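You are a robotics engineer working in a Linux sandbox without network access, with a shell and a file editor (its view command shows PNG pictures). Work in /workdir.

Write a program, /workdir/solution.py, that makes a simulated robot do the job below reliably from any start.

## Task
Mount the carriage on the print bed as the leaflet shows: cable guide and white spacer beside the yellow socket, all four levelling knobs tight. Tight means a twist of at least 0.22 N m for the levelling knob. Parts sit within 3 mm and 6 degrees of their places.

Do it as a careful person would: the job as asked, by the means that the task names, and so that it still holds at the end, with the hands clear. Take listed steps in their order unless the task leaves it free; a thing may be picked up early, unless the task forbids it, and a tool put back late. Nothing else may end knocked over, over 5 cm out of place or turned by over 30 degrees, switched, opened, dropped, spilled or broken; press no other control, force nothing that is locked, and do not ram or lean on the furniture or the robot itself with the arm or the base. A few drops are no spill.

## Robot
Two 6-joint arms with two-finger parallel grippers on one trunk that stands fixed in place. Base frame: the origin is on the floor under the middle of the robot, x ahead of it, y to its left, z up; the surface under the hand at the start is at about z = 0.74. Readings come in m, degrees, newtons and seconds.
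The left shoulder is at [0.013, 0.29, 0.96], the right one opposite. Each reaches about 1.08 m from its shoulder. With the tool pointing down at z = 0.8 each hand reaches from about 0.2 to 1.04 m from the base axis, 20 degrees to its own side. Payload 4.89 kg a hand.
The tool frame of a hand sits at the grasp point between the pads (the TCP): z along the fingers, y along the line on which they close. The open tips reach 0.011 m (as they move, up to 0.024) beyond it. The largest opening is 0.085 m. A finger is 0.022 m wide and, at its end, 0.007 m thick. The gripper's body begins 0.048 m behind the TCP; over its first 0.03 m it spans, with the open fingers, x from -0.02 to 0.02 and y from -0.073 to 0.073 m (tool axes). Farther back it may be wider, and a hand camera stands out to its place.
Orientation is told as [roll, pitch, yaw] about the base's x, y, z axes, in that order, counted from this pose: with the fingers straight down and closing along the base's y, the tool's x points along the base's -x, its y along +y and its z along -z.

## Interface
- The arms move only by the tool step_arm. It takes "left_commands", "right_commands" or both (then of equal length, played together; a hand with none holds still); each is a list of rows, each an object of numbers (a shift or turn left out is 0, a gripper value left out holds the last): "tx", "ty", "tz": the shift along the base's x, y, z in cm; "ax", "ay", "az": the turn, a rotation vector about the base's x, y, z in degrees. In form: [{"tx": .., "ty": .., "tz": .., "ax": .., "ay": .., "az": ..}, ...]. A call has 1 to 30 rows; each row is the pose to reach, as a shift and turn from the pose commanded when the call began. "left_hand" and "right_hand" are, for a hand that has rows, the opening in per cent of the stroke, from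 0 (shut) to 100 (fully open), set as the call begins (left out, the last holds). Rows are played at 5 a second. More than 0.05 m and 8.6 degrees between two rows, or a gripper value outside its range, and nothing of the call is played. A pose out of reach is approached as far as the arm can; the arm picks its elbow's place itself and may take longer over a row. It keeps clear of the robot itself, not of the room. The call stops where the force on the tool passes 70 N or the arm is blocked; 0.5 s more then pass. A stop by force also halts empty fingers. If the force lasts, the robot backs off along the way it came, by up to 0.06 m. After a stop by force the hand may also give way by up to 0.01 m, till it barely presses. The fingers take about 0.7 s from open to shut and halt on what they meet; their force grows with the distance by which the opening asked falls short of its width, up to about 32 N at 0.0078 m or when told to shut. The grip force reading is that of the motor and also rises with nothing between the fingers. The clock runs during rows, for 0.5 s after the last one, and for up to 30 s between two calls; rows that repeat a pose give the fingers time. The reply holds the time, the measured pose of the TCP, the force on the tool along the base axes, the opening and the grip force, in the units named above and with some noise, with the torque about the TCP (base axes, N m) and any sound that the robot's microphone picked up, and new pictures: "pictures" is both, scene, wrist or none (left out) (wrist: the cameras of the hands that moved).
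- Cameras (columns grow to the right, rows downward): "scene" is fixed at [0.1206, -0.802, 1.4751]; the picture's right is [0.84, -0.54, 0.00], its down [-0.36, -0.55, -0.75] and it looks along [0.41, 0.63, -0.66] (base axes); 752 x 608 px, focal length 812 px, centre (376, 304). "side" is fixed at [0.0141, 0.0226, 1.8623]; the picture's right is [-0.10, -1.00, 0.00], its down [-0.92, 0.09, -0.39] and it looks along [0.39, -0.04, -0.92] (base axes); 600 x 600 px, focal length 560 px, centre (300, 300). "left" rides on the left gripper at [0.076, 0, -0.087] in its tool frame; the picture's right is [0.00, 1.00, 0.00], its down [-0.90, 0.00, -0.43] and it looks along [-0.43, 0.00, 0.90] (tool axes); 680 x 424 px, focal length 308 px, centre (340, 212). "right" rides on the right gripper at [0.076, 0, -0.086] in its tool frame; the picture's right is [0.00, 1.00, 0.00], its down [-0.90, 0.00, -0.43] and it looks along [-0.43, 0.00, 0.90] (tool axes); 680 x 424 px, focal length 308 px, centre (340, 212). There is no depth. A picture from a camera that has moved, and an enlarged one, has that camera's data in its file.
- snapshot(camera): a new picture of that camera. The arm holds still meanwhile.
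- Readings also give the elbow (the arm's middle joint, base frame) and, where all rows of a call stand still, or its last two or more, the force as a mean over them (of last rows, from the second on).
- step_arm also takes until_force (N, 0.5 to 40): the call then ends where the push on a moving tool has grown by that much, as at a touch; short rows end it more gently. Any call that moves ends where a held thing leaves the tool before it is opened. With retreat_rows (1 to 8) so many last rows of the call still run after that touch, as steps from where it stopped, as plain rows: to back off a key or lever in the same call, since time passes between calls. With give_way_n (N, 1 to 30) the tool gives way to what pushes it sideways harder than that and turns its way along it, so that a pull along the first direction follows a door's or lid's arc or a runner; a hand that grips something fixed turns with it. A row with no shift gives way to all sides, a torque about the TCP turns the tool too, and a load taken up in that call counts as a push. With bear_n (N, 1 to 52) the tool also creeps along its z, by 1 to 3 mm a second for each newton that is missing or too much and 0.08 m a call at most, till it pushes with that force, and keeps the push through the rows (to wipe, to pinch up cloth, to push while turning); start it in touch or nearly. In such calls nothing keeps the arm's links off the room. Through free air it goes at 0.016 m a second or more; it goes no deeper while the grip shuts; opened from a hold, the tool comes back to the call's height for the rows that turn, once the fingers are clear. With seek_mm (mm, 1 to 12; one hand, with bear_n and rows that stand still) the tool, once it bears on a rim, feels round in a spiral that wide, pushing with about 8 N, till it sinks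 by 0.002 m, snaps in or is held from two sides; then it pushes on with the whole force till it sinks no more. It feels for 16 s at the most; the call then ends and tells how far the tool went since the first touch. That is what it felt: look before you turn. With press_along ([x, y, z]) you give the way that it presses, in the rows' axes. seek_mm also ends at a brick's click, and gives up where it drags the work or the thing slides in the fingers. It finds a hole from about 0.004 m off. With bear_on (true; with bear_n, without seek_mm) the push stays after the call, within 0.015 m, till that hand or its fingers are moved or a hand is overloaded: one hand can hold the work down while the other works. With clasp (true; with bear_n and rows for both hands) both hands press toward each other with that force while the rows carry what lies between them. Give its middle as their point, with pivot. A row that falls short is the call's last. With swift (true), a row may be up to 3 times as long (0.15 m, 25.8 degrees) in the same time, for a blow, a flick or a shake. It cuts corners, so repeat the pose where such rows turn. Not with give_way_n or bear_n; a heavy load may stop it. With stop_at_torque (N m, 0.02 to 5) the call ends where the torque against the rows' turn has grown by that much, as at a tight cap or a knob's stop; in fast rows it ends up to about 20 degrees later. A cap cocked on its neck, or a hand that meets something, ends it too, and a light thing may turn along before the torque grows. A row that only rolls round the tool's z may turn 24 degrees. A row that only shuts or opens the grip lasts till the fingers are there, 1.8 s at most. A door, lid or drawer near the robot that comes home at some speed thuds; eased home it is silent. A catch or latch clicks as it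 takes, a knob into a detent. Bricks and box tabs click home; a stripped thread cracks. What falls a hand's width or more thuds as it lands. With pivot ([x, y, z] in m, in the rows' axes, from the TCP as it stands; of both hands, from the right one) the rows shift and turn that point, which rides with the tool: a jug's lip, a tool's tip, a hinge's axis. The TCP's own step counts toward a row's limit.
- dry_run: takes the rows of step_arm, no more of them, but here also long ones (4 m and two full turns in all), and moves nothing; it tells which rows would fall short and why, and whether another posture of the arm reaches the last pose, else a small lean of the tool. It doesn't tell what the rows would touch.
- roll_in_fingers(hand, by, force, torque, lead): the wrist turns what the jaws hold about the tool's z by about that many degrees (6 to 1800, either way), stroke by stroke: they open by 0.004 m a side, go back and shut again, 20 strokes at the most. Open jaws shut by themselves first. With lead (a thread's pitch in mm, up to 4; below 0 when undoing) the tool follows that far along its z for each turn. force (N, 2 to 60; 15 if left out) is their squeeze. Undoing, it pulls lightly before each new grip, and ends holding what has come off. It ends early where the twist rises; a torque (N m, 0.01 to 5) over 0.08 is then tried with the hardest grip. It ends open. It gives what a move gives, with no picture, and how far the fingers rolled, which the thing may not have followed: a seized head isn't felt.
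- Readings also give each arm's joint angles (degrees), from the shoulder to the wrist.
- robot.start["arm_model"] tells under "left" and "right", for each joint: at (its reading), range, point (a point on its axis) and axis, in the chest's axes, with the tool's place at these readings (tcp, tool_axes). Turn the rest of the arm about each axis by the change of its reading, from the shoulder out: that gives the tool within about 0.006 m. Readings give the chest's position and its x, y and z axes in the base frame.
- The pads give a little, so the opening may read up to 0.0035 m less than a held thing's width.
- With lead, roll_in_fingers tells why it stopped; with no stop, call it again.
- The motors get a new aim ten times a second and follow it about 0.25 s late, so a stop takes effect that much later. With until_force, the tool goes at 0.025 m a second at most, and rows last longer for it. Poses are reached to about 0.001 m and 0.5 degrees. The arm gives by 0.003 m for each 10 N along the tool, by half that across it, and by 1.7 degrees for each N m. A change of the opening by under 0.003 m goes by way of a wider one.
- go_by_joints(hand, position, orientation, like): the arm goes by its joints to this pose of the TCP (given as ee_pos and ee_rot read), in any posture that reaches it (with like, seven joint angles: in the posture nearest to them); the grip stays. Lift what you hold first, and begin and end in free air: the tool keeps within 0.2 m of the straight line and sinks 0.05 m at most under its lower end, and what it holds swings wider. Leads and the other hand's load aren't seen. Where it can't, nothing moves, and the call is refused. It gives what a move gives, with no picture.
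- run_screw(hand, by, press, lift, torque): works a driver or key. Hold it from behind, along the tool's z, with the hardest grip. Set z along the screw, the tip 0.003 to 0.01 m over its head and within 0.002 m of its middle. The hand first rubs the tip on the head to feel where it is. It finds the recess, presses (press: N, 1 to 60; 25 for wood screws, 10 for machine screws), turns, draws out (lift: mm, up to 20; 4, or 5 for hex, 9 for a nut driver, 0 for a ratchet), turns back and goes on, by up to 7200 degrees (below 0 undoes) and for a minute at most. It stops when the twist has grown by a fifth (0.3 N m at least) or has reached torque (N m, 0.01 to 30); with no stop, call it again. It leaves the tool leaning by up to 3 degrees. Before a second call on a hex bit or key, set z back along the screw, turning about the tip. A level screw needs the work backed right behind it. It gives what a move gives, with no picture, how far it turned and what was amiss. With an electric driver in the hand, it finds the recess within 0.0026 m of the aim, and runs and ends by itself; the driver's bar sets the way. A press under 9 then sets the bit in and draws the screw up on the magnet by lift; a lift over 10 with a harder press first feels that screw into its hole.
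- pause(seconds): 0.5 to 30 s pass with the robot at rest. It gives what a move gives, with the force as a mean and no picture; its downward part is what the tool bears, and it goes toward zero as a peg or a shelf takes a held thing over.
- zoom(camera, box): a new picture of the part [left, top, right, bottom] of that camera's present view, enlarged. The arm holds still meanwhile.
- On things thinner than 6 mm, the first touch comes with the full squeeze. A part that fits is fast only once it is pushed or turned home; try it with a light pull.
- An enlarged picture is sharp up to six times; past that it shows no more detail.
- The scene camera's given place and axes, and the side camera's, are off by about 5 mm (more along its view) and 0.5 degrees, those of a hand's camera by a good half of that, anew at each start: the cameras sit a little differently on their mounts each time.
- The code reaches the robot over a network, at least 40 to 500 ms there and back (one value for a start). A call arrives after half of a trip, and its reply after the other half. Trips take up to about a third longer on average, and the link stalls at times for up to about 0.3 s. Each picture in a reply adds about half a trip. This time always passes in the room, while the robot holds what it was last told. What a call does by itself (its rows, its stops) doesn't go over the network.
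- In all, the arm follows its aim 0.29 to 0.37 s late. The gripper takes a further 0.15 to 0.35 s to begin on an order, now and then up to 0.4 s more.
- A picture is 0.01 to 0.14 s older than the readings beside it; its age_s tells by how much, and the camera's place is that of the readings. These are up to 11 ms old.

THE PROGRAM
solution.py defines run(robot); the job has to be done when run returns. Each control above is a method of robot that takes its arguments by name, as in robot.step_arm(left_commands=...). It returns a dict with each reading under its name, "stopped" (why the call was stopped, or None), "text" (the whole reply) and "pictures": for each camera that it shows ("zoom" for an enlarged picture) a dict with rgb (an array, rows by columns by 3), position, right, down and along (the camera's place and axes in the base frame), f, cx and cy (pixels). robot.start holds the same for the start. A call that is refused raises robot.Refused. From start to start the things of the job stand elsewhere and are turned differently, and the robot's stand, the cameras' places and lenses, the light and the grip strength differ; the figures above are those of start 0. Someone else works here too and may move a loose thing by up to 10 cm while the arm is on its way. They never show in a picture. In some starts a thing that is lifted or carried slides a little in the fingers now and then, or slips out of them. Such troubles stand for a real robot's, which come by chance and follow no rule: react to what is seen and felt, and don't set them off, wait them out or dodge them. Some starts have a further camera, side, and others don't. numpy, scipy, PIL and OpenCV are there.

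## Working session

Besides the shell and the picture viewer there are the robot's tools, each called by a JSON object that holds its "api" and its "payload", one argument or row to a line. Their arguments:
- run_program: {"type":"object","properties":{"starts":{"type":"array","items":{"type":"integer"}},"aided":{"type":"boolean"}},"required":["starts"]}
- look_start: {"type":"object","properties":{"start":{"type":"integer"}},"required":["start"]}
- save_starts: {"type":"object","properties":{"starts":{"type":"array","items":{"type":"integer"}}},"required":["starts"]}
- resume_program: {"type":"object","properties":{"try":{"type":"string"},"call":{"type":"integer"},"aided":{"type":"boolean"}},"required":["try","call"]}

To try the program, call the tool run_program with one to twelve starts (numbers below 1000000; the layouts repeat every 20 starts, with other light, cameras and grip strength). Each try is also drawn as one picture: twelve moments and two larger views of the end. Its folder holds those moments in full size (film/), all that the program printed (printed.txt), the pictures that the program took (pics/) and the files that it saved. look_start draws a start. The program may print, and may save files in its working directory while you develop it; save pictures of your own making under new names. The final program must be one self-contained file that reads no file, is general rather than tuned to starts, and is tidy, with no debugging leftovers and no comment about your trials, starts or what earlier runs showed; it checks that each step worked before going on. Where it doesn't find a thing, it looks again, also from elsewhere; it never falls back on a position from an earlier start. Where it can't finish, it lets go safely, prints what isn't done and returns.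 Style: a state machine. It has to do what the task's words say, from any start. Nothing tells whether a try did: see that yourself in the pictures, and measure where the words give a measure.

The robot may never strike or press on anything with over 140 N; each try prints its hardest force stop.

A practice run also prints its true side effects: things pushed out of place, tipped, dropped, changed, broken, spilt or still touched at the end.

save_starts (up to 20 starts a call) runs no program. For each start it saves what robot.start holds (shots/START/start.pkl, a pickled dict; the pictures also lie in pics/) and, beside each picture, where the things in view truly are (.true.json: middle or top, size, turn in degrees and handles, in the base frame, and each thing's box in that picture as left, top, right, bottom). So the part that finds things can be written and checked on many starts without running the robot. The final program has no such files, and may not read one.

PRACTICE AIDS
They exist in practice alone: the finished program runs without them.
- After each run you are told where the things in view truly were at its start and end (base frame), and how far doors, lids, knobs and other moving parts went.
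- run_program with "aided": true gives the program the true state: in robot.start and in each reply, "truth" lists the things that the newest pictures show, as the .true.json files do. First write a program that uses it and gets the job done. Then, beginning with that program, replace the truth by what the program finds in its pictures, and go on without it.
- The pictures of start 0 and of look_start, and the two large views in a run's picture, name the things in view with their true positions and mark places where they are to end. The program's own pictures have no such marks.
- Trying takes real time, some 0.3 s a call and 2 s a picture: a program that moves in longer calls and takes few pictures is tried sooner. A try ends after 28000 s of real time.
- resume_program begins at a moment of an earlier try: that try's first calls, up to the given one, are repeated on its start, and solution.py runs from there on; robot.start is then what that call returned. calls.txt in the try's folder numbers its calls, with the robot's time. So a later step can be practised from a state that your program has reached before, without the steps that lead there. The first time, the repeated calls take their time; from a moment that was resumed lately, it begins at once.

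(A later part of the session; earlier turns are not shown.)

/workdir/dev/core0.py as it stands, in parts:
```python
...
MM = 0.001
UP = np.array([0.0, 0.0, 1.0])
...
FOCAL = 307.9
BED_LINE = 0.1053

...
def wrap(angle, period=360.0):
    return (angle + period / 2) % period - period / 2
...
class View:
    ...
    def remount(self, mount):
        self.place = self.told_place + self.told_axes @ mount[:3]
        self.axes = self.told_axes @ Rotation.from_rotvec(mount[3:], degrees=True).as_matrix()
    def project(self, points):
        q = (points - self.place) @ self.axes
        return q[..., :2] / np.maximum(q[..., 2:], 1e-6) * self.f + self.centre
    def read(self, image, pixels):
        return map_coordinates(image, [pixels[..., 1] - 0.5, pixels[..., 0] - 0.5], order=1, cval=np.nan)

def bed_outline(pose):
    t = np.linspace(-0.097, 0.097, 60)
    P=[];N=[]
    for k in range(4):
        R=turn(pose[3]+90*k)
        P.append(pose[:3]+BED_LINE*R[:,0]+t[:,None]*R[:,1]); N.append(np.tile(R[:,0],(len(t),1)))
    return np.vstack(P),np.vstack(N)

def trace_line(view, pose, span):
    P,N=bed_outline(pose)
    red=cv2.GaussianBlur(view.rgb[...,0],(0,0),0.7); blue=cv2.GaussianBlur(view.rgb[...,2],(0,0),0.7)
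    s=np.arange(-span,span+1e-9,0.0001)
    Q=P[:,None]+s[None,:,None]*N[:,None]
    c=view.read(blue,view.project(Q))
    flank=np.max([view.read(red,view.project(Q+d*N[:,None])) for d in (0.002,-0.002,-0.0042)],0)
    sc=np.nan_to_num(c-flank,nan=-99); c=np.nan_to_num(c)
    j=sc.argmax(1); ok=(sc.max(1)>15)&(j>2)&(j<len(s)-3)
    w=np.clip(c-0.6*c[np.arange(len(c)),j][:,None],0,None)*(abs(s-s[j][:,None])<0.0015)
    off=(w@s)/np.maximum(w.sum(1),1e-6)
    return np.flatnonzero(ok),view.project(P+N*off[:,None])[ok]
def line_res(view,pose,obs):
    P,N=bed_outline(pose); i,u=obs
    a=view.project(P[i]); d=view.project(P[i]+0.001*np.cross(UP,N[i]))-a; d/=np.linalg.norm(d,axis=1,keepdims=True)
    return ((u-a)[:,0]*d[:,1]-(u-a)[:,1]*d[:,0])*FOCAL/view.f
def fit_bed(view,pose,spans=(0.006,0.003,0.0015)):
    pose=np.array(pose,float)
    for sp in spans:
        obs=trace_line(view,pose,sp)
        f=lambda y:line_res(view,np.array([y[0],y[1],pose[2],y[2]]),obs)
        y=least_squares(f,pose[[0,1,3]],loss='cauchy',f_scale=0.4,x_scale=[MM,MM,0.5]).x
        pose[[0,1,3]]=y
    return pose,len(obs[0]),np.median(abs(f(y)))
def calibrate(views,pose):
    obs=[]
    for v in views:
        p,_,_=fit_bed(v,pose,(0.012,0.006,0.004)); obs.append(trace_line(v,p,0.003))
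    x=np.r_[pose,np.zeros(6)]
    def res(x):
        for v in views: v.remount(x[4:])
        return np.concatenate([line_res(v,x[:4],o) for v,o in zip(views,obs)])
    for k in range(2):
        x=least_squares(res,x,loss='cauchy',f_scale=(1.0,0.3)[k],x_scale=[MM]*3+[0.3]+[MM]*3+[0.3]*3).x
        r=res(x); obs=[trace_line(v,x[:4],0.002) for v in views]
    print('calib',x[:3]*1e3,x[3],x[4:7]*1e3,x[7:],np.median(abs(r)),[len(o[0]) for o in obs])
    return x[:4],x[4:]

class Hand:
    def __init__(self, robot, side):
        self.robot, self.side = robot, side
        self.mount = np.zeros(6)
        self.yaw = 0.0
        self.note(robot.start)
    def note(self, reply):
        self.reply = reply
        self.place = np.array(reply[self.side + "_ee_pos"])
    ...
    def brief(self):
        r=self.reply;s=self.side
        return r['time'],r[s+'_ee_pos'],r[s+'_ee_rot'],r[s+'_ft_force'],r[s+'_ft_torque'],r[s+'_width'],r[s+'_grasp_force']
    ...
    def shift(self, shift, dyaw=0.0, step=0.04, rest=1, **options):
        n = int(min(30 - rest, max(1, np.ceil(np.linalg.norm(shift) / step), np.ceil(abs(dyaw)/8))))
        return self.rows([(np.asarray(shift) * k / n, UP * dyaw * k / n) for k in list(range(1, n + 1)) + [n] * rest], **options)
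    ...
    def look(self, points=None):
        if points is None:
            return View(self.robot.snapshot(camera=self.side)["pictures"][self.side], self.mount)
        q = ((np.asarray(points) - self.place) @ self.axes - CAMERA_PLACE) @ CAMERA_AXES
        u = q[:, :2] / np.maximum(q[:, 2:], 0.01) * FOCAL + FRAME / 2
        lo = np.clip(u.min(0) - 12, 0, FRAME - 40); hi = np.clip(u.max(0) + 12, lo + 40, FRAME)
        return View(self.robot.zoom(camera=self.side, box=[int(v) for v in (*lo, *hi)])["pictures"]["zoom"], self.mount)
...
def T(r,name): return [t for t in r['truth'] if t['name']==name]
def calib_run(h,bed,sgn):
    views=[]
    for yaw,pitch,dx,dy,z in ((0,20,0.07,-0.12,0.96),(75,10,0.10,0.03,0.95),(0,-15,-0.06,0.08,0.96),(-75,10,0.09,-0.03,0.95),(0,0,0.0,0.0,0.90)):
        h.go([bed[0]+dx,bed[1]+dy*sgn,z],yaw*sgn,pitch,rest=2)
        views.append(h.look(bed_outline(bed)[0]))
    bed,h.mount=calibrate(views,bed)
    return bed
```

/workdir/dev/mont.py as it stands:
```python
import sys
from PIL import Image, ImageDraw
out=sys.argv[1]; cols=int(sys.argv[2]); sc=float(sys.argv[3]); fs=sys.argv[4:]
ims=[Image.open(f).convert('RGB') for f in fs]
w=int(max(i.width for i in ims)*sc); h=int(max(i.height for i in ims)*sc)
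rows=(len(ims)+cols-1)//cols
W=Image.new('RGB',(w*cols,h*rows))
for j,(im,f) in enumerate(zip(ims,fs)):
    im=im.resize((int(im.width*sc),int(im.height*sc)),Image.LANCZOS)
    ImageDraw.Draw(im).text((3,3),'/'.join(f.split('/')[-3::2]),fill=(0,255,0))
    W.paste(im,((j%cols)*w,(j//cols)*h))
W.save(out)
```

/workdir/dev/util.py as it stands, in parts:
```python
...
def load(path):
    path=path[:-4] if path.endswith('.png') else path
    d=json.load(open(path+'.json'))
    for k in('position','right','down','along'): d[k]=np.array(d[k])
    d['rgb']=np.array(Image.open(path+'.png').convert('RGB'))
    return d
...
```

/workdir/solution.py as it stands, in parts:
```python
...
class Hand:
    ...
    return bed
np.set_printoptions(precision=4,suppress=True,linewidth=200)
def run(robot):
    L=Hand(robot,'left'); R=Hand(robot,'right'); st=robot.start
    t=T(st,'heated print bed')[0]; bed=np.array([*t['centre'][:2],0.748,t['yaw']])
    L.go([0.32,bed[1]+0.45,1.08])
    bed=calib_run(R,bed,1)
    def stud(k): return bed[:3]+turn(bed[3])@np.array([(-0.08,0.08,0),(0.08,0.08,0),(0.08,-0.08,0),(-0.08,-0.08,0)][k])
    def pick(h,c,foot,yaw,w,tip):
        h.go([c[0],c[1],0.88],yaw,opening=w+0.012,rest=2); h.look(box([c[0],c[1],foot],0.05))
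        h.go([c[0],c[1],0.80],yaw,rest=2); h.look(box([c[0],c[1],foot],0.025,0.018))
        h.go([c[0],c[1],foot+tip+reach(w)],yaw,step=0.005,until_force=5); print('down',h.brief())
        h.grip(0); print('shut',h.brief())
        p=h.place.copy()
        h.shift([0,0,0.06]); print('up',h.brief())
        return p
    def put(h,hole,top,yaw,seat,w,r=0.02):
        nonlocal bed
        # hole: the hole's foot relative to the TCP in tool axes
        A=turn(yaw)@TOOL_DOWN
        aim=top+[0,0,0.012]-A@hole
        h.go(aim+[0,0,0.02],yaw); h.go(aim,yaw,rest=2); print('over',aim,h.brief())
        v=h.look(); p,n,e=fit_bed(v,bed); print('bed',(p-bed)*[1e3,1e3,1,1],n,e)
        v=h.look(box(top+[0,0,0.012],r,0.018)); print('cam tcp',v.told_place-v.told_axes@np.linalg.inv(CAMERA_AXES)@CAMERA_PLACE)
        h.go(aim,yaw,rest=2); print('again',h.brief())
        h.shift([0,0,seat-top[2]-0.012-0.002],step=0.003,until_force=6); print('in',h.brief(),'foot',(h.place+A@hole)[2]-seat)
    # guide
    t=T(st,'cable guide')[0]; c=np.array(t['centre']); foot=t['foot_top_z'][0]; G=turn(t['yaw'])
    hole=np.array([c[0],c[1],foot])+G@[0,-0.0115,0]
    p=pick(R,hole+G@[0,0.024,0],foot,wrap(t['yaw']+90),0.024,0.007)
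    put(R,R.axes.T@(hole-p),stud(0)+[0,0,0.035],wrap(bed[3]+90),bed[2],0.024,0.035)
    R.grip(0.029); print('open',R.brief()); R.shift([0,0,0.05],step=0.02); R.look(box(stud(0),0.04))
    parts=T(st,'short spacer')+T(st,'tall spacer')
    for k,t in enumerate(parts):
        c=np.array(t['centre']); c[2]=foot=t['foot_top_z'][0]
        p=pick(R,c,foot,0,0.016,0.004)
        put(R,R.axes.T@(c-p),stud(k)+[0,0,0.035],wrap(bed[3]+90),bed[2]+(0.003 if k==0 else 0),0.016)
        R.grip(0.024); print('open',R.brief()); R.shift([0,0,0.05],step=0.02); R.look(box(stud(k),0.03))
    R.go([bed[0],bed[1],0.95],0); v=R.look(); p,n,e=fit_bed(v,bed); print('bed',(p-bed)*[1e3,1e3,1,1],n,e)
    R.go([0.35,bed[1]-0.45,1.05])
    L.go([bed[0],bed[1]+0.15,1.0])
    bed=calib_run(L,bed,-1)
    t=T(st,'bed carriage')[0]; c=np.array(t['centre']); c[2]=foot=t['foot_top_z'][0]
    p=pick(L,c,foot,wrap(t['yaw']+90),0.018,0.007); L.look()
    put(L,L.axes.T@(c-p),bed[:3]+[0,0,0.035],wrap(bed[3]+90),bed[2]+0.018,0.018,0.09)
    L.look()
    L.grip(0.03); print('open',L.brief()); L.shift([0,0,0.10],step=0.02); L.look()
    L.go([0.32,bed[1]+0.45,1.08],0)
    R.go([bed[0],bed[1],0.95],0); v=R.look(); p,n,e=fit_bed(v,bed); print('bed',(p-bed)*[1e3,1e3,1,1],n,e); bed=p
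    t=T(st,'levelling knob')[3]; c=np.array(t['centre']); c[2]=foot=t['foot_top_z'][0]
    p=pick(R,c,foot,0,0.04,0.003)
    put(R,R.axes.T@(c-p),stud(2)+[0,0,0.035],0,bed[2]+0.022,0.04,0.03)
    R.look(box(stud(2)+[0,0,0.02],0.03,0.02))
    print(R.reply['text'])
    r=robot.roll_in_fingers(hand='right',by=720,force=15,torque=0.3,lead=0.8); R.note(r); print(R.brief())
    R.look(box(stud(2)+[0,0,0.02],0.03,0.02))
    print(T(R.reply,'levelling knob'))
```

View /tmp/m.png

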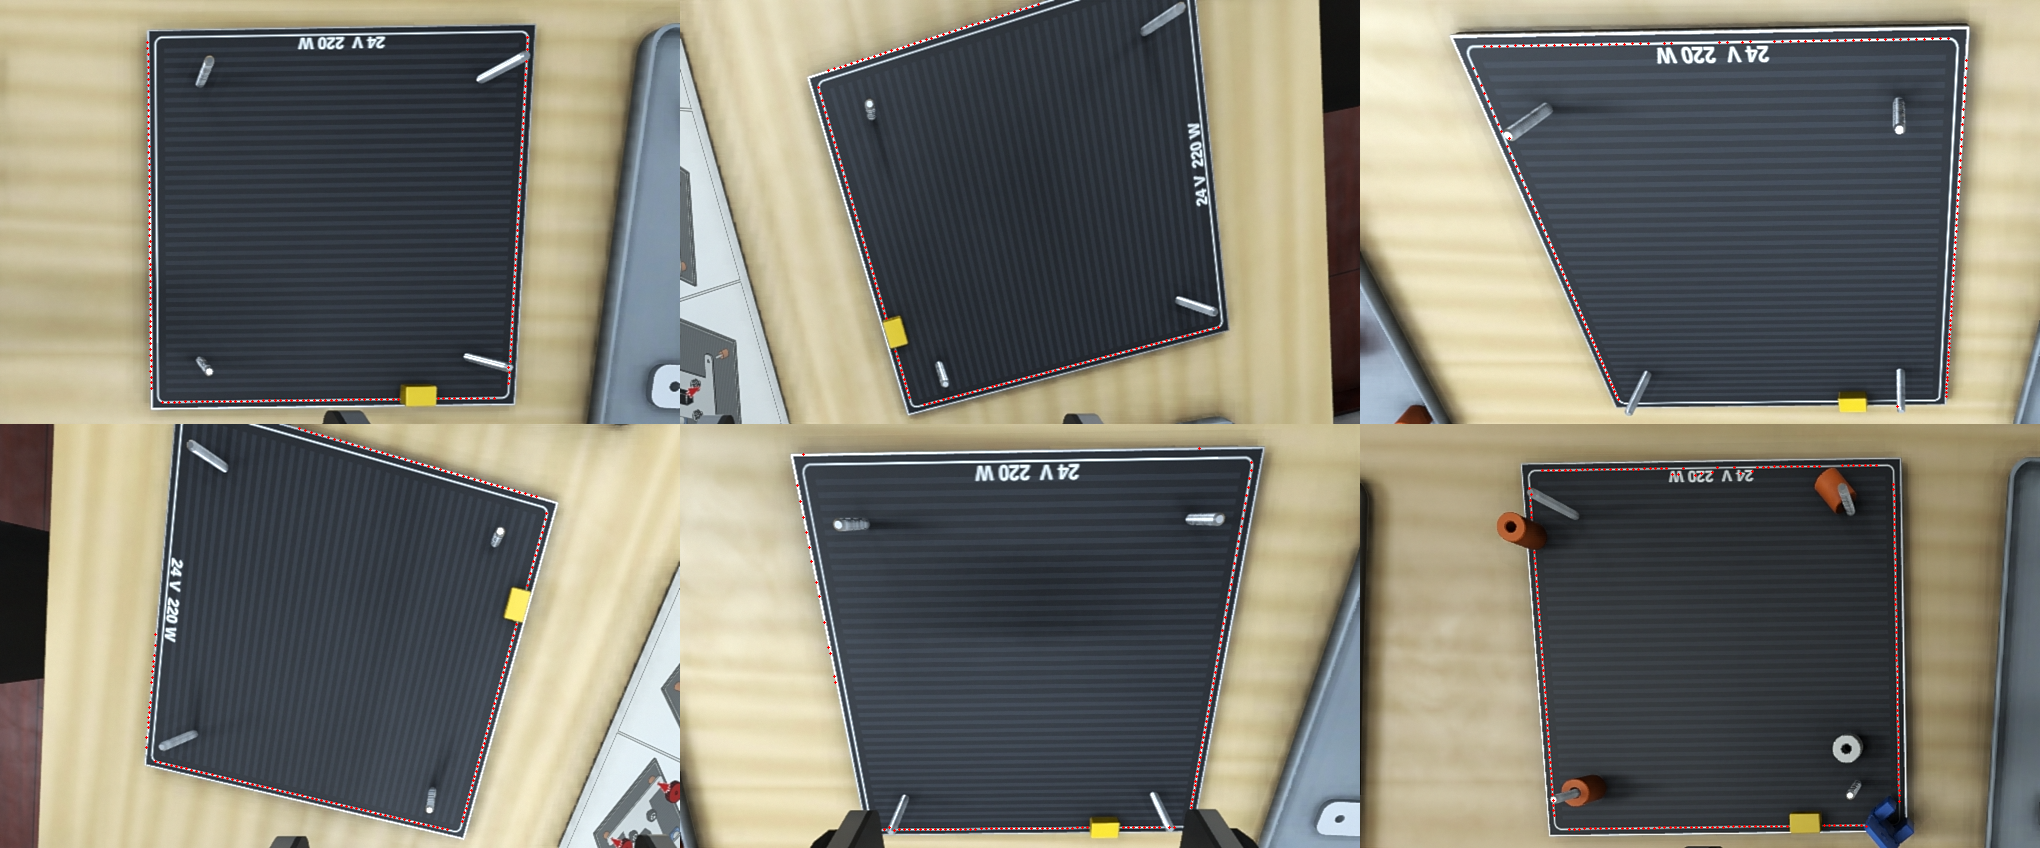

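```bash
cd /workdir; python3 - <<'E'
s=open('dev/core0.py').read()
a=s.index("def trace_line"); b=s.index("class Hand")
s=s[:a]+'''def trace_line(view, pose, span):
    P,N=bed_outline(pose)
    red=cv2.GaussianBlur(view.rgb[...,0],(0,0),0.7)
    pitch=0.0001; n=int(round(span/pitch))
    s=np.arange(-n-70,n+26)*pitch
    prof=view.read(red,view.project(P[:,None]+s[None,:,None]*N[:,None]))
    prof=np.nan_to_num(prof,nan=255)
    win=np.lib.stride_tricks.sliding_window_view(prof,96,axis=1)
    flank=np.maximum(win[...,:50].max(-1),win[...,90:93].min(-1))
    sc=win[...,70]-flank
    sc[win[...,60:81].max(-1)>=255]=-1
    j=sc.argmax(1); k=np.arange(len(P))
    ok=(sc[k,j]>np.maximum(10,0.4*flank[k,j]))&(j>1)&(j<2*n-1)
    core=win[k,j,55:86]
    w=np.clip(core-(0.5*core.max(1)+0.5*flank[k,j])[:,None],0,None)
    off=s[j+70]+(w@np.arange(-15,16))*pitch/np.maximum(w.sum(1),1e-6)
    return np.flatnonzero(ok),view.project(P+N*off[:,None])[ok]
def line_res(view,pose,obs):
    P,N=bed_outline(pose); i,u=obs
    a=view.project(P[i]); d=view.project(P[i]+0.001*np.cross(UP,N[i]))-a; d/=np.linalg.norm(d,axis=1,keepdims=True)
    return ((u-a)[:,0]*d[:,1]-(u-a)[:,1]*d[:,0])*FOCAL/view.f
def fit_bed(view,pose,spans=(0.008,0.003,0.0015),free=(0,1,3)):
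    pose=np.array(pose,float); free=list(free)
    for sp in spans:
        obs=trace_line(view,pose,sp)
        def f(y):
            pose[free]=y
            return line_res(view,pose,obs)
        pose[free]=least_squares(f,pose[free],loss='soft_l1' if sp>0.004 else 'cauchy',f_scale=0.4,x_scale=np.array([MM,MM,MM,0.5])[free]).x
    return pose,len(obs[0]),np.median(abs(f(pose[free])))
def calibrate(views,pose):
    obs=[]
    for v in views:
        p,_,_=fit_bed(v,pose,(0.015,0.006,0.004),(0,1,2,3)); obs.append(trace_line(v,p,0.003))
    x=np.r_[pose,np.zeros(6)]
    def res(x):
        for v in views: v.remount(x[4:])
        return np.concatenate([line_res(v,x[:4],o) for v,o in zip(views,obs)])
    for k in range(2):
        x=least_squares(res,x,loss=('soft_l1','cauchy')[k],f_scale=(1.0,0.3)[k],x_scale=[MM]*3+[0.3]+[MM]*3+[0.3]*3).x
        r=res(x); obs=[trace_line(v,x[:4],0.002) for v in views]
    print('calib',x[:3]*1e3,x[3],x[4:7]*1e3,x[7:],np.median(abs(r)),[len(o[0]) for o in obs])
    return x[:4],x[4:]

'''+s[b:]
s=s.replace("sc[win[...,60:81].max(-1)>=255]=-1","sc[np.lib.stride_tricks.sliding_window_view(bad,96,axis=1).any(-1)]=-1").replace("prof=np.nan_to_num(prof,nan=255)","bad=np.isnan(prof); prof=np.nan_to_num(prof)")
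open('dev/core0.py','w').write(s)
E
cat > /tmp/a.py <<'E'
import sys; sys.path.insert(0,'dev')
from util import *; from core0 import *
D='runs/006_start0/pics/'
bed=np.array([0.417,0.076,0.748,-89])
for ns,others in (((4,6,9,11,14),('026_right','046_right','065_right','085_right','104_right','113_right','152_right','163_right')),((118,121,123,125,128),('140_left',))):
    V=[View(load(D+f'{n:03d}_zoom'),np.zeros(6)) for n in ns]
    b,m=calibrate(V,bed); print(repr(b),repr(m))
    for v in V+[View(load(D+n),m) for n in others]:
        p,n,e=fit_bed(v,b); print((p-b)*[1e3,1e3,1,1],n,round(e,3))
E
python3 /tmp/a.py
```

```text
calib [416.9804  76.0843 747.3831] -89.48989362566373 [-2.4571 -2.2132 -8.4923] [-0.1385 -0.1364  0.1771] 0.09588286951228855 [215, 198, 218, 207, 213]
array([  0.417 ,   0.0761,   0.7474, -89.4899]) array([-0.0025, -0.0022, -0.0085, -0.1385, -0.1364,  0.1771])
[-0.0805  0.2091  0.     -0.0041] 217 0.053
[-0.0007  0.0805  0.      0.0268] 198 0.043
[-0.0501 -0.0934  0.      0.0002] 218 0.04
[ 0.0951  0.0218  0.     -0.0172] 207 0.059
[ 0.0327 -0.1779  0.     -0.0235] 213 0.099
[-0.1342  0.5365  0.     -0.0036] 101 0.074
[-0.3979  0.276   0.      0.0059] 118 0.089
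[-0.0117  0.2625  0.     -0.0175] 109 0.152
[-0.5262 -0.5425  0.     -0.0025] 124 0.085
[-0.3568 -0.0097  0.     -0.0005] 134 0.06
[-0.1011 -0.0524  0.     -0.0109] 148 0.147
[ 0.0011  0.0296  0.     -0.0032] 121 0.13
[-0.3095 -0.2319  0.      0.0194] 130 0.289
calib [416.9966  75.9435 747.3309] -89.45239056967323 [-1.2275 -2.3887  3.7068] [ 0.3069 -0.0713  0.1757] 0.11643967152824043 [204, 176, 205, 188, 206]
array([  0.417 ,   0.0759,   0.7473, -89.4524]) array([-0.0012, -0.0024,  0.0037,  0.3069, -0.0713,  0.1757])
[-0.0037  0.1732  0.      0.0054] 204 0.055
[ 0.057  -0.0282  0.     -0.0087] 176 0.066
[ 0.0642 -0.4195  0.     -0.0067] 206 0.051
[ 0.0579  0.073   0.     -0.035 ] 188 0.124
[-0.0963  0.0012  0.      0.0085] 206 0.043
[ 0.1312 -0.2354  0.      0.0236] 105 0.093
```

```bash
cd /workdir; cat > /tmp/a.py <<'E'
import sys; sys.path.insert(0,'dev')
from util import *; import core0; from core0 import *
def go(files,bed):
    V=[View(load(f),np.zeros(6)) for f in files]
    core0.BED_LINE=0.1053
    b,m=calibrate(V[:5],bed)
    for v in V: v.remount(m)
    obs=[trace_line(v,b,0.002) for v in V]
    def res(x):
        core0.BED_LINE=x[10]
        for v in V: v.remount(x[4:10])
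        return np.concatenate([line_res(v,x[:4],o) for v,o in zip(V,obs)])
    x=least_squares(res,np.r_[b,m,0.1053],loss='cauchy',f_scale=0.4,x_scale=[MM]*3+[0.3]+[MM]*3+[0.3]*3+[MM]).x
    print(x[:3]*1e3,x[3],x[4:7]*1e3,x[7:10],x[10]*1e3,np.median(abs(res(x))))
    for v in V:
        p,n,e=fit_bed(v,x[:4],(0.002,),(0,1,2,3)); print('   ',(p-x[:4])*[1e3,1e3,1e3,1],n,round(e,3))
D='runs/006_start0/pics/'
go([D+f'{n:03d}_zoom' for n in (4,6,9,11,14)]+[D+n for n in ('026_right','046_right','065_right','085_right','104_right','113_right','152_right','163_right')],np.array([0.417,0.076,0.748,-89]))
D='runs/004_start3/pics/'
go([D+f'{n:03d}_right' for n in (4,6,11,15,20,5,8,9,12,14,17,22)],np.array([0.397,0.171,0.748,-96]))
E
python3 /tmp/a.py; cd runs/006_start0/pics;  python3 ../../../dev/mont.py /tmp/m2.png 3 0.95 019_zoom.png 026_right.png 027_zoom.png 036_zoom.png 038_zoom.png 047_zoom.png 058_zoom.png 066_zoom.png 137_left.png 140_left.png 163_right.png 164_zoom.png
```

```text
calib [416.9804  76.0843 747.3831] -89.48989362566373 [-2.4571 -2.2132 -8.4923] [-0.1385 -0.1364  0.1771] 0.09588286951228855 [215, 198, 218, 207, 213]
[416.8726  75.9813 747.8158] -89.40088816206905 [-3.1133 -1.6816 -9.2732] [-0.0835 -0.0278  0.1323] 105.41205655627883 0.11691183733200694
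    [-0.0198  0.4377  0.2386 -0.0375] 216 0.032
    [0.0574 0.0737 0.2002 0.0008] 196 0.025
    [ 0.0311 -0.1616 -0.1289  0.0133] 218 0.033
    [ 0.0863  0.0024  0.123  -0.0354] 207 0.019
    [ 0.1168 -0.2008 -0.0613 -0.0246] 213 0.032
    [ 0.0859  0.1786  0.0273 -0.0294] 101 0.061
    [-0.1291 -0.0589 -0.0136 -0.025 ] 119 0.067
    [ 0.1132  0.0827  0.0062 -0.0171] 109 0.068
    [-0.2467  0.0659 -0.1679 -0.0136] 123 0.044
    [ 0.0456 -0.0526  0.0202  0.0018] 134 0.056
    [-0.0848  0.0112 -0.2809 -0.0101] 149 0.135
    [ 0.0212  0.0858 -0.1295 -0.0007] 124 0.13
    [-0.0285  0.0562 -0.1237 -0.0251] 130 0.061
calib [397.1756 170.931  747.4678] -96.41869071268393 [ 0.2887  1.982  -0.0663] [0.2643 0.1747 0.1264] 0.10523681521788862 [198, 192, 167, 212, 87]
[397.211  170.8535 747.8167] -96.28042482532976 [ 0.5089  1.7689 -0.436 ] [ 0.1964  0.1599 -0.0235] 105.33067143768412 0.12304805564324284
    [ 0.1179 -0.0911 -0.0368  0.0016] 198 0.104
    [-0.0384  0.1635 -0.044  -0.0004] 190 0.037
    [-0.0392 -0.1122 -0.1805 -0.044 ] 167 0.119
    [-0.0023  0.027  -0.1724 -0.0076] 212 0.133
    [-0.1469 -0.0231  0.2733  0.0186] 87 0.067
    [-0.0771 -0.1471  0.1147  0.0015] 211 0.131
    [-0.0577  0.0639 -0.211  -0.0088] 195 0.086
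    [ 0.0518 -0.0493  0.0678  0.001 ] 218 0.131
    [-0.0172  0.2246 -0.0225 -0.0116] 155 0.036
    [ 0.0814 -0.0693  0.3371 -0.0113] 156 0.109
    [ 0.0241  0.0388 -0.308   0.0197] 108 0.088
    [-0.0351 -0.0785  0.1324 -0.0212] 89 0.089
```

View /tmp/m2.png

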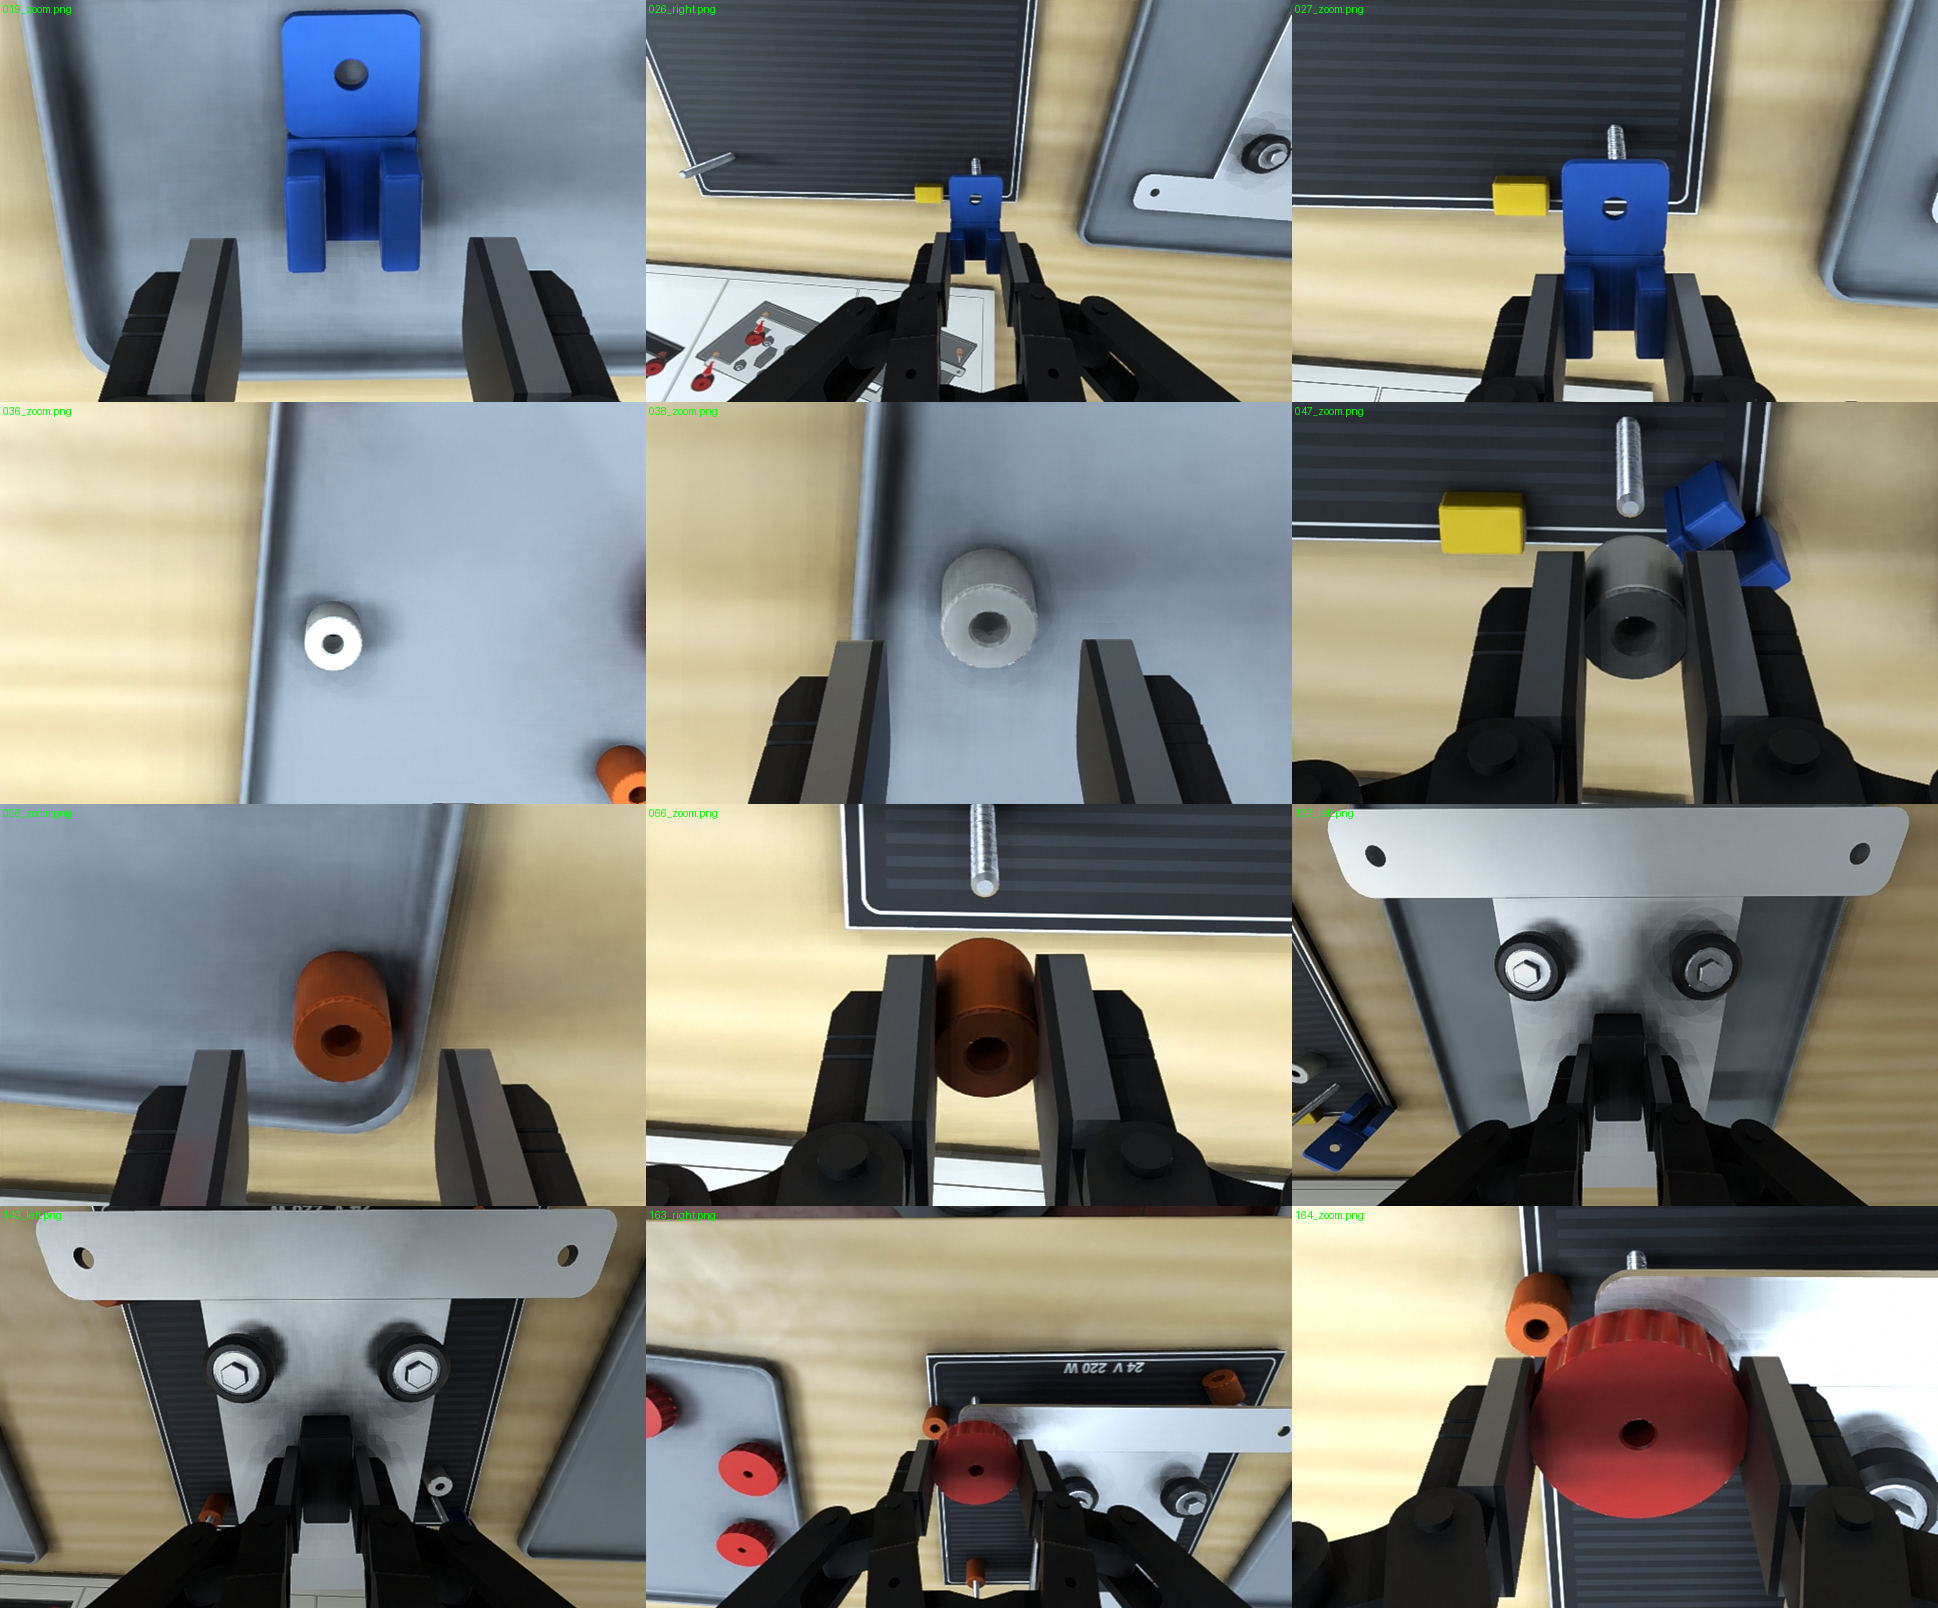

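```bash
cd /workdir; python3 - <<'E'
s=open('dev/core0.py').read()
s=s.replace("BED_LINE = 0.1053","BED_LINE = 0.10537")
a=s.index("def calib_run")
s=s[:a]+'''def calib_run(h,bed,sgn):
    views=[]
    for yaw,pitch,dx,dy,z in ((0,22,0.07,-0.10,0.95),(80,10,0.09,0.03,0.93),(90,0,-0.07,-0.06,0.84),(0,-18,-0.06,0.08,0.95),(0,0,0.06,0.07,0.84),(-80,10,0.08,-0.03,0.93),(-90,0,0.04,-0.08,0.84)):
        h.go([bed[0]+dx,bed[1]+dy*sgn,z],yaw*sgn,pitch,rest=2)
        views.append(h.look(bed_outline(bed)[0]))
    bed,h.mount=calibrate(views,bed)
    return bed
'''
open('dev/core0.py','w').write(s)
t=open('solution.py').read(); t=t[t.index("np.set_printoptions"):]
t=t.replace("""    L.go([0.32,bed[1]+0.45,1.08])
    bed=calib_run(R,bed,1)
""","""    L.go([0.36,bed[1]+0.42,1.15])
    bed=calib_run(R,bed,1)
    R.go([bed[0],bed[1],0.85],0,rest=2)
    for k in range(16):
        R.shift([0.0003*(0 if k<3 else 1 if k<10 else -1),0,0],rest=0); print(R.brief()[1:3],R.reply['right_joint angles'])
    for k in range(8):
        R.shift([0,0,-0.002],rest=0); print(R.brief()[1:3],R.reply['right_joint angles'])
""").replace("L.go([0.32,bed[1]+0.45,1.08],0)","L.go([0.36,bed[1]+0.42,1.15],0)").replace("[0,0,0.035]","[0,0,0.0352]")
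t=t.replace("        h.shift([0,0,seat-top[2]-0.012-0.002],step=0.003,until_force=6)","        h.go(aim-[0,0,0.010],yaw); print('near',(h.place+A@hole-top)*1e3)\n        h.shift([0,0,seat-top[2]-0.002-0.002],step=0.003,until_force=6)")
t=t[:t.index("    print(R.reply['text'])")]
t=t.replace("p=pick(L,c,foot,wrap(t['yaw']+90),0.018,0.007); L.look()","p=pick(L,c,foot,wrap(t['yaw']+90),0.02,0.007); L.look(); L.go([bed[0]-0.05,bed[1],0.86],wrap(bed[3]+90)); L.look()")
open('solution.py','w').write(s+t)
E
```

```text
(no output)
```

{"api": "run_program", "payload": {
  "starts": [0,5],
  "aided": true
}}

```text
start 0: the program ran to its end; ended at 245 s after 182 calls; force stops 0; side effects: bed knob3 is still touched; picture: runs/007_start0/film.png
truly, at the start (base frame, m): heated print bed middle [0.417, 0.076, 0.761], turned -89.0 degrees; cable guide middle [0.487, -0.343, 0.751], turned -97.0 degrees; short spacer middle [0.436, -0.369, 0.751], turned -72.0 degrees; tall spacer middle [0.535, -0.167, 0.753], turned -80.0 degrees; tall spacer middle [0.483, -0.278, 0.753], turned -42.0 degrees; tall spacer middle [0.364, -0.367, 0.753], turned 87.0 degrees; bed carriage middle [0.439, 0.365, 0.755], turned -93.0 degrees; levelling knob middle [0.389, -0.159, 0.751], turned -21.0 degrees; levelling knob middle [0.341, -0.219, 0.751], turned -60.0 degrees; levelling knob middle [0.465, -0.188, 0.751], turned 70.0 degrees; levelling knob middle [0.429, -0.261, 0.751], turned -97.0 degrees; print bed leaflet middle [0.69, -0.039, 0.873], turned -94.0 degrees; print bed fittings tray middle [0.424, -0.265, 0.746], turned -97.0 degrees; print bed parts tray middle [0.439, 0.365, 0.746], turned -93.0 degrees
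truly, at the end (base frame, m): heated print bed middle [0.417, 0.076, 0.761], turned -89.0 degrees; cable guide middle [0.507, 0.157, 0.754], turned -89.0 degrees; short spacer middle [0.496, 0.157, 0.757], turned -68.0 degrees; tall spacer middle [0.499, -0.004, 0.756], turned -76.0 degrees; tall spacer middle [0.338, -0.005, 0.756], turned -17.0 degrees; tall spacer middle [0.317, 0.154, 0.756], turned 115.0 degrees; bed carriage middle [0.417, 0.075, 0.776], turned -89.0 degrees; levelling knob middle [0.389, -0.159, 0.751], turned -22.0 degrees; levelling knob middle [0.341, -0.219, 0.751], turned -61.0 degrees; levelling knob middle [0.465, -0.189, 0.751], turned 70.0 degrees; levelling knob middle [0.338, -0.005, 0.781], turned -98.0 degrees; print bed fittings tray middle [0.423, -0.265, 0.746], turned -97.0 degrees; print bed leaflet middle [0.69, -0.039, 0.873], turned -94.0 degrees; print bed parts tray middle [0.439, 0.365, 0.746], turned -93.0 degrees
en (164.7, [0.3356, 0.1557, 0.8151], [0.1, 0.1, 0.4], [-0.4, -0.1, 0.2], [-0.03, 0.01, 0.0], 0.0242, 0.0)
bed [ 0.1783 -0.0961  0.     -0.0207] 162 0.13511951251038493
calib [416.9835  75.9757 747.5497] -89.44410926178791 [-1.088  -2.4639  3.3742] [ 0.2931 -0.0889  0.1812] 0.08042439883906312 [203, 192, 180, 194, 113, 188, 101]
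down (202.2, [0.4393, 0.3645, 0.7754], [0.0, 0.2, -2.8], [0.0, 0.1, 0.1], [0.01, 0.0, -0.02], 0.032, 0.0)
shut (203.6, [0.4393, 0.3645, 0.7754], [0.0, 0.1, -2.8], [-0.4, -0.3, 0.5], [0.07, -0.28, -0.06], 0.02, 31.5)
up (204.9, [0.4393, 0.3647, 0.835], [0.0, 0.2, -2.8], [-0.1, 0.1, -2.4], [0.01, 0.03, 0.02], 0.02, 31.8)
over [0.4173 0.0754 0.8261] (210.4, [0.4165, 0.0753, 0.8269], [0.1, 0.3, 0.9], [-0.2, 0.0, -2.7], [0.01, 0.05, 0.02], 0.02, 31.7)
bed [12.9306  0.0874  0.      0.0062] 50 0.10936026764341733
cam tcp [0.4162 0.0753 0.8264]
again (212.1, [0.4179, 0.0757, 0.8262], [-0.1, -0.1, 0.4], [0.3, -0.4, -2.5], [0.01, -0.05, -0.01], 0.02, 32.2)
near [-0.8402  0.1777  1.9518]
   >> ["stopped in row 9 (left hand): the force on the tool changed by as much as was asked; the commanded pose now lies on the row's line, as far along as the tool got"]
in (215.9, [0.4168, 0.0753, 0.7963], [-0.1, 0.1, 0.6], [0.0, 0.1, -3.2], [0.0, 0.01, -0.01], 0.02, 32.5) foot -0.0006481749881311893
open (217.4, [0.4169, 0.0752, 0.7964], [-0.1, 0.1, 0.6], [0.0, -0.7, 0.1], [0.0, -0.03, 0.03], 0.0295, 0.0)
bed [-0.1267  0.4599  0.      0.0145] 119 0.1295702092663774
down (233.6, [0.4288, -0.2606, 0.769], [0.0, 0.0, 0.0], [-0.6, 0.9, 0.1], [0.0, -0.02, 0.05], 0.0521, 0.0)
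shut (235.5, [0.4288, -0.2606, 0.7692], [0.0, 0.0, 0.0], [0.3, -0.6, -0.1], [-0.04, -0.01, -0.05], 0.0397, 32.1)
up (236.9, [0.4289, -0.2606, 0.8288], [0.0, 0.0, -0.1], [0.1, 0.1, 0.0], [0.01, 0.01, -0.01], 0.0397, 31.7)
over [ 0.3375 -0.004   0.8199] (240.5, [0.3369, -0.0035, 0.8205], [0.0, 0.0, 0.0], [0.0, -0.6, -0.8], [-0.02, 0.0, -0.01], 0.0397, 32.1)
bed [ 0.2593 -0.1204  0.      0.019 ] 121 0.10964047756670138
cam tcp [ 0.3373 -0.0037  0.82  ]
again (242.2, [0.3377, -0.0041, 0.8197], [0.0, 0.0, 0.0], [-0.9, -0.4, 0.7], [-0.02, -0.04, 0.0], 0.0397, 31.8)
near [-0.4564  0.4572  1.9503]
   >> ["stopped in row 6 (right hand): the force on the tool changed by as much as was asked; the commanded pose now lies on the row's line, as far along as the tool got"]
in (245.1, [0.3375, -0.005, 0.7991], [0.0, 0.0, -0.1], [0.7, 0.0, -0.2], [-0.02, 0.02, -0.02], 0.0397, 31.1) foot 0.004350335571135844

start 5: the program ran to its end; ended at 238 s after 182 calls; force stops 0; side effects: bed knob3 is still touched; picture: runs/007_start5/film.png
truly, at the start (base frame, m): heated print bed middle [0.634, 0.014, 0.761], turned -80.0 degrees; cable guide middle [0.685, -0.382, 0.751], turned -90.0 degrees; short spacer middle [0.639, -0.353, 0.751], turned 9.0 degrees; tall spacer middle [0.688, -0.146, 0.749], turned -136.0 degrees; tall spacer middle [0.698, -0.292, 0.753], turned -90.0 degrees; tall spacer middle [0.569, -0.404, 0.753], turned 65.0 degrees; bed carriage middle [0.63, 0.313, 0.755], turned -93.0 degrees; levelling knob middle [0.544, -0.212, 0.751], turned -110.0 degrees; levelling knob middle [0.512, -0.3, 0.751], turned 180.0 degrees; levelling knob middle [0.619, -0.236, 0.751], turned -90.0 degrees; levelling knob middle [0.618, -0.306, 0.751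], turned -90.0 degrees; print bed parts tray middle [0.63, 0.313, 0.746], turned -93.0 degrees; print bed fittings tray middle [0.613, -0.311, 0.746], turned -90.0 degrees; print bed leaflet middle [0.891, 0.004, 0.873], turned -89.0 degrees
truly, at the end (base frame, m): heated print bed middle [0.634, 0.014, 0.761], turned -80.0 degrees; cable guide middle [0.712, 0.109, 0.754], turned -81.0 degrees; short spacer middle [0.7, 0.106, 0.757], turned 9.0 degrees; tall spacer middle [0.727, -0.052, 0.756], turned -149.0 degrees; tall spacer middle [0.568, -0.079, 0.756], turned -86.0 degrees; tall spacer middle [0.543, 0.08, 0.756], turned 168.0 degrees; bed carriage middle [0.629, 0.016, 0.794], turned -81.0 degrees; levelling knob middle [0.544, -0.212, 0.751], turned -110.0 degrees; levelling knob middle [0.512, -0.3, 0.751], turned 180.0 degrees; levelling knob middle [0.619, -0.236, 0.751], turned -90.0 degrees; levelling knob middle [0.566, -0.078, 0.795], turned -90.0 degrees; print bed fittings tray middle [0.613, -0.311, 0.746], turned -90.0 degrees; print bed leaflet middle [0.891, 0.004, 0.873], turned -89.0 degrees; print bed parts tray middle [0.63, 0.313, 0.746], turned -93.0 degrees
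shut (197.4, [0.6299, 0.313, 0.7766], [0.1, -0.1, -3.4], [-0.4, 1.1, 1.6], [-0.02, 0.27, -0.01], 0.0198, 23.5)
up (198.7, [0.629, 0.3126, 0.8371], [0.1, 0.0, -3.4], [-0.9, -0.2, -3.1], [-0.01, -0.02, 0.0], 0.0198, 23.5)
over [0.6342 0.0134 0.8274] (204.2, [0.6342, 0.0128, 0.8304], [0.0, 0.1, 9.5], [0.0, 0.4, 3.1], [0.04, -0.04, -0.03], 0.0198, 23.7)
  return _methods._mean(a, axis=axis, dtype=dtype,
  ret = ret.dtype.type(ret / rcount)
bed [-298.8964  -49.9915    0.       -0.0034] 0 nan
cam tcp [0.6342 0.013  0.8301]
again (205.9, [0.6343, 0.0138, 0.8296], [-0.1, 0.0, 9.4], [-1.1, 1.0, 7.8], [0.07, 0.0, -0.09], 0.0198, 23.6)
near [ 0.8529 -0.4182  9.6786]
   >> ["stopped in row 3 (left hand): the force on the tool changed by as much as was asked; the commanded pose now lies on the row's line, as far along as the tool got"]
in (208.2, [0.6337, 0.0137, 0.824], [-0.1, -0.2, 9.4], [-1.2, 0.3, -0.1], [0.07, 0.07, 0.0], 0.0198, 23.5) foot 0.02577861674156734
open (209.8, [0.6331, 0.0133, 0.8241], [-0.1, -0.2, 9.4], [-0.7, -0.2, -0.4], [-0.01, 0.0, -0.01], 0.0296, 0.1)
bed [-3.1994 -0.869   0.      0.0282] 96 0.1316764443159309
down (226.7, [0.6181, -0.3038, 0.7685], [0.0, 0.1, 0.0], [-0.1, 0.1, -0.3], [0.01, 0.01, -0.03], 0.0522, 0.0)
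shut (228.7, [0.6185, -0.3041, 0.7687], [-0.1, -0.2, 0.0], [0.2, 0.2, 2.8], [0.04, 0.03, 0.02], 0.0399, 23.9)
up (230.0, [0.6179, -0.3044, 0.8278], [-0.2, -0.1, 0.0], [0.2, -0.4, -0.2], [0.04, 0.0, 0.01], 0.0399, 23.7)
over [ 0.5662 -0.0777  0.8195] (233.5, [0.5668, -0.0784, 0.8192], [-0.1, 0.1, 0.0], [-0.1, 0.3, -0.4], [0.03, 0.0, 0.01], 0.0399, 23.4)
bed [ 3.6125  0.6924  0.     -0.0264] 130 0.15519150037419316
cam tcp [ 0.5674 -0.0784  0.8194]
again (235.2, [0.5662, -0.0776, 0.8192], [-0.1, 0.1, 0.0], [-0.5, -0.1, -0.5], [0.01, -0.01, -0.04], 0.0399, 23.7)
near [-0.0521 -0.2396  3.6724]
   >> ["stopped in row 2 (right hand): the force on the tool changed by as much as was asked; the commanded pose now lies on the row's line, as far along as the tool got"]
in (237.4, [0.5661, -0.0778, 0.8112], [0.2, -0.2, 0.0], [1.0, -0.1, 0.2], [-0.01, 0.05, 0.0], 0.0399, 24.0) foot 0.016872362082514747
```

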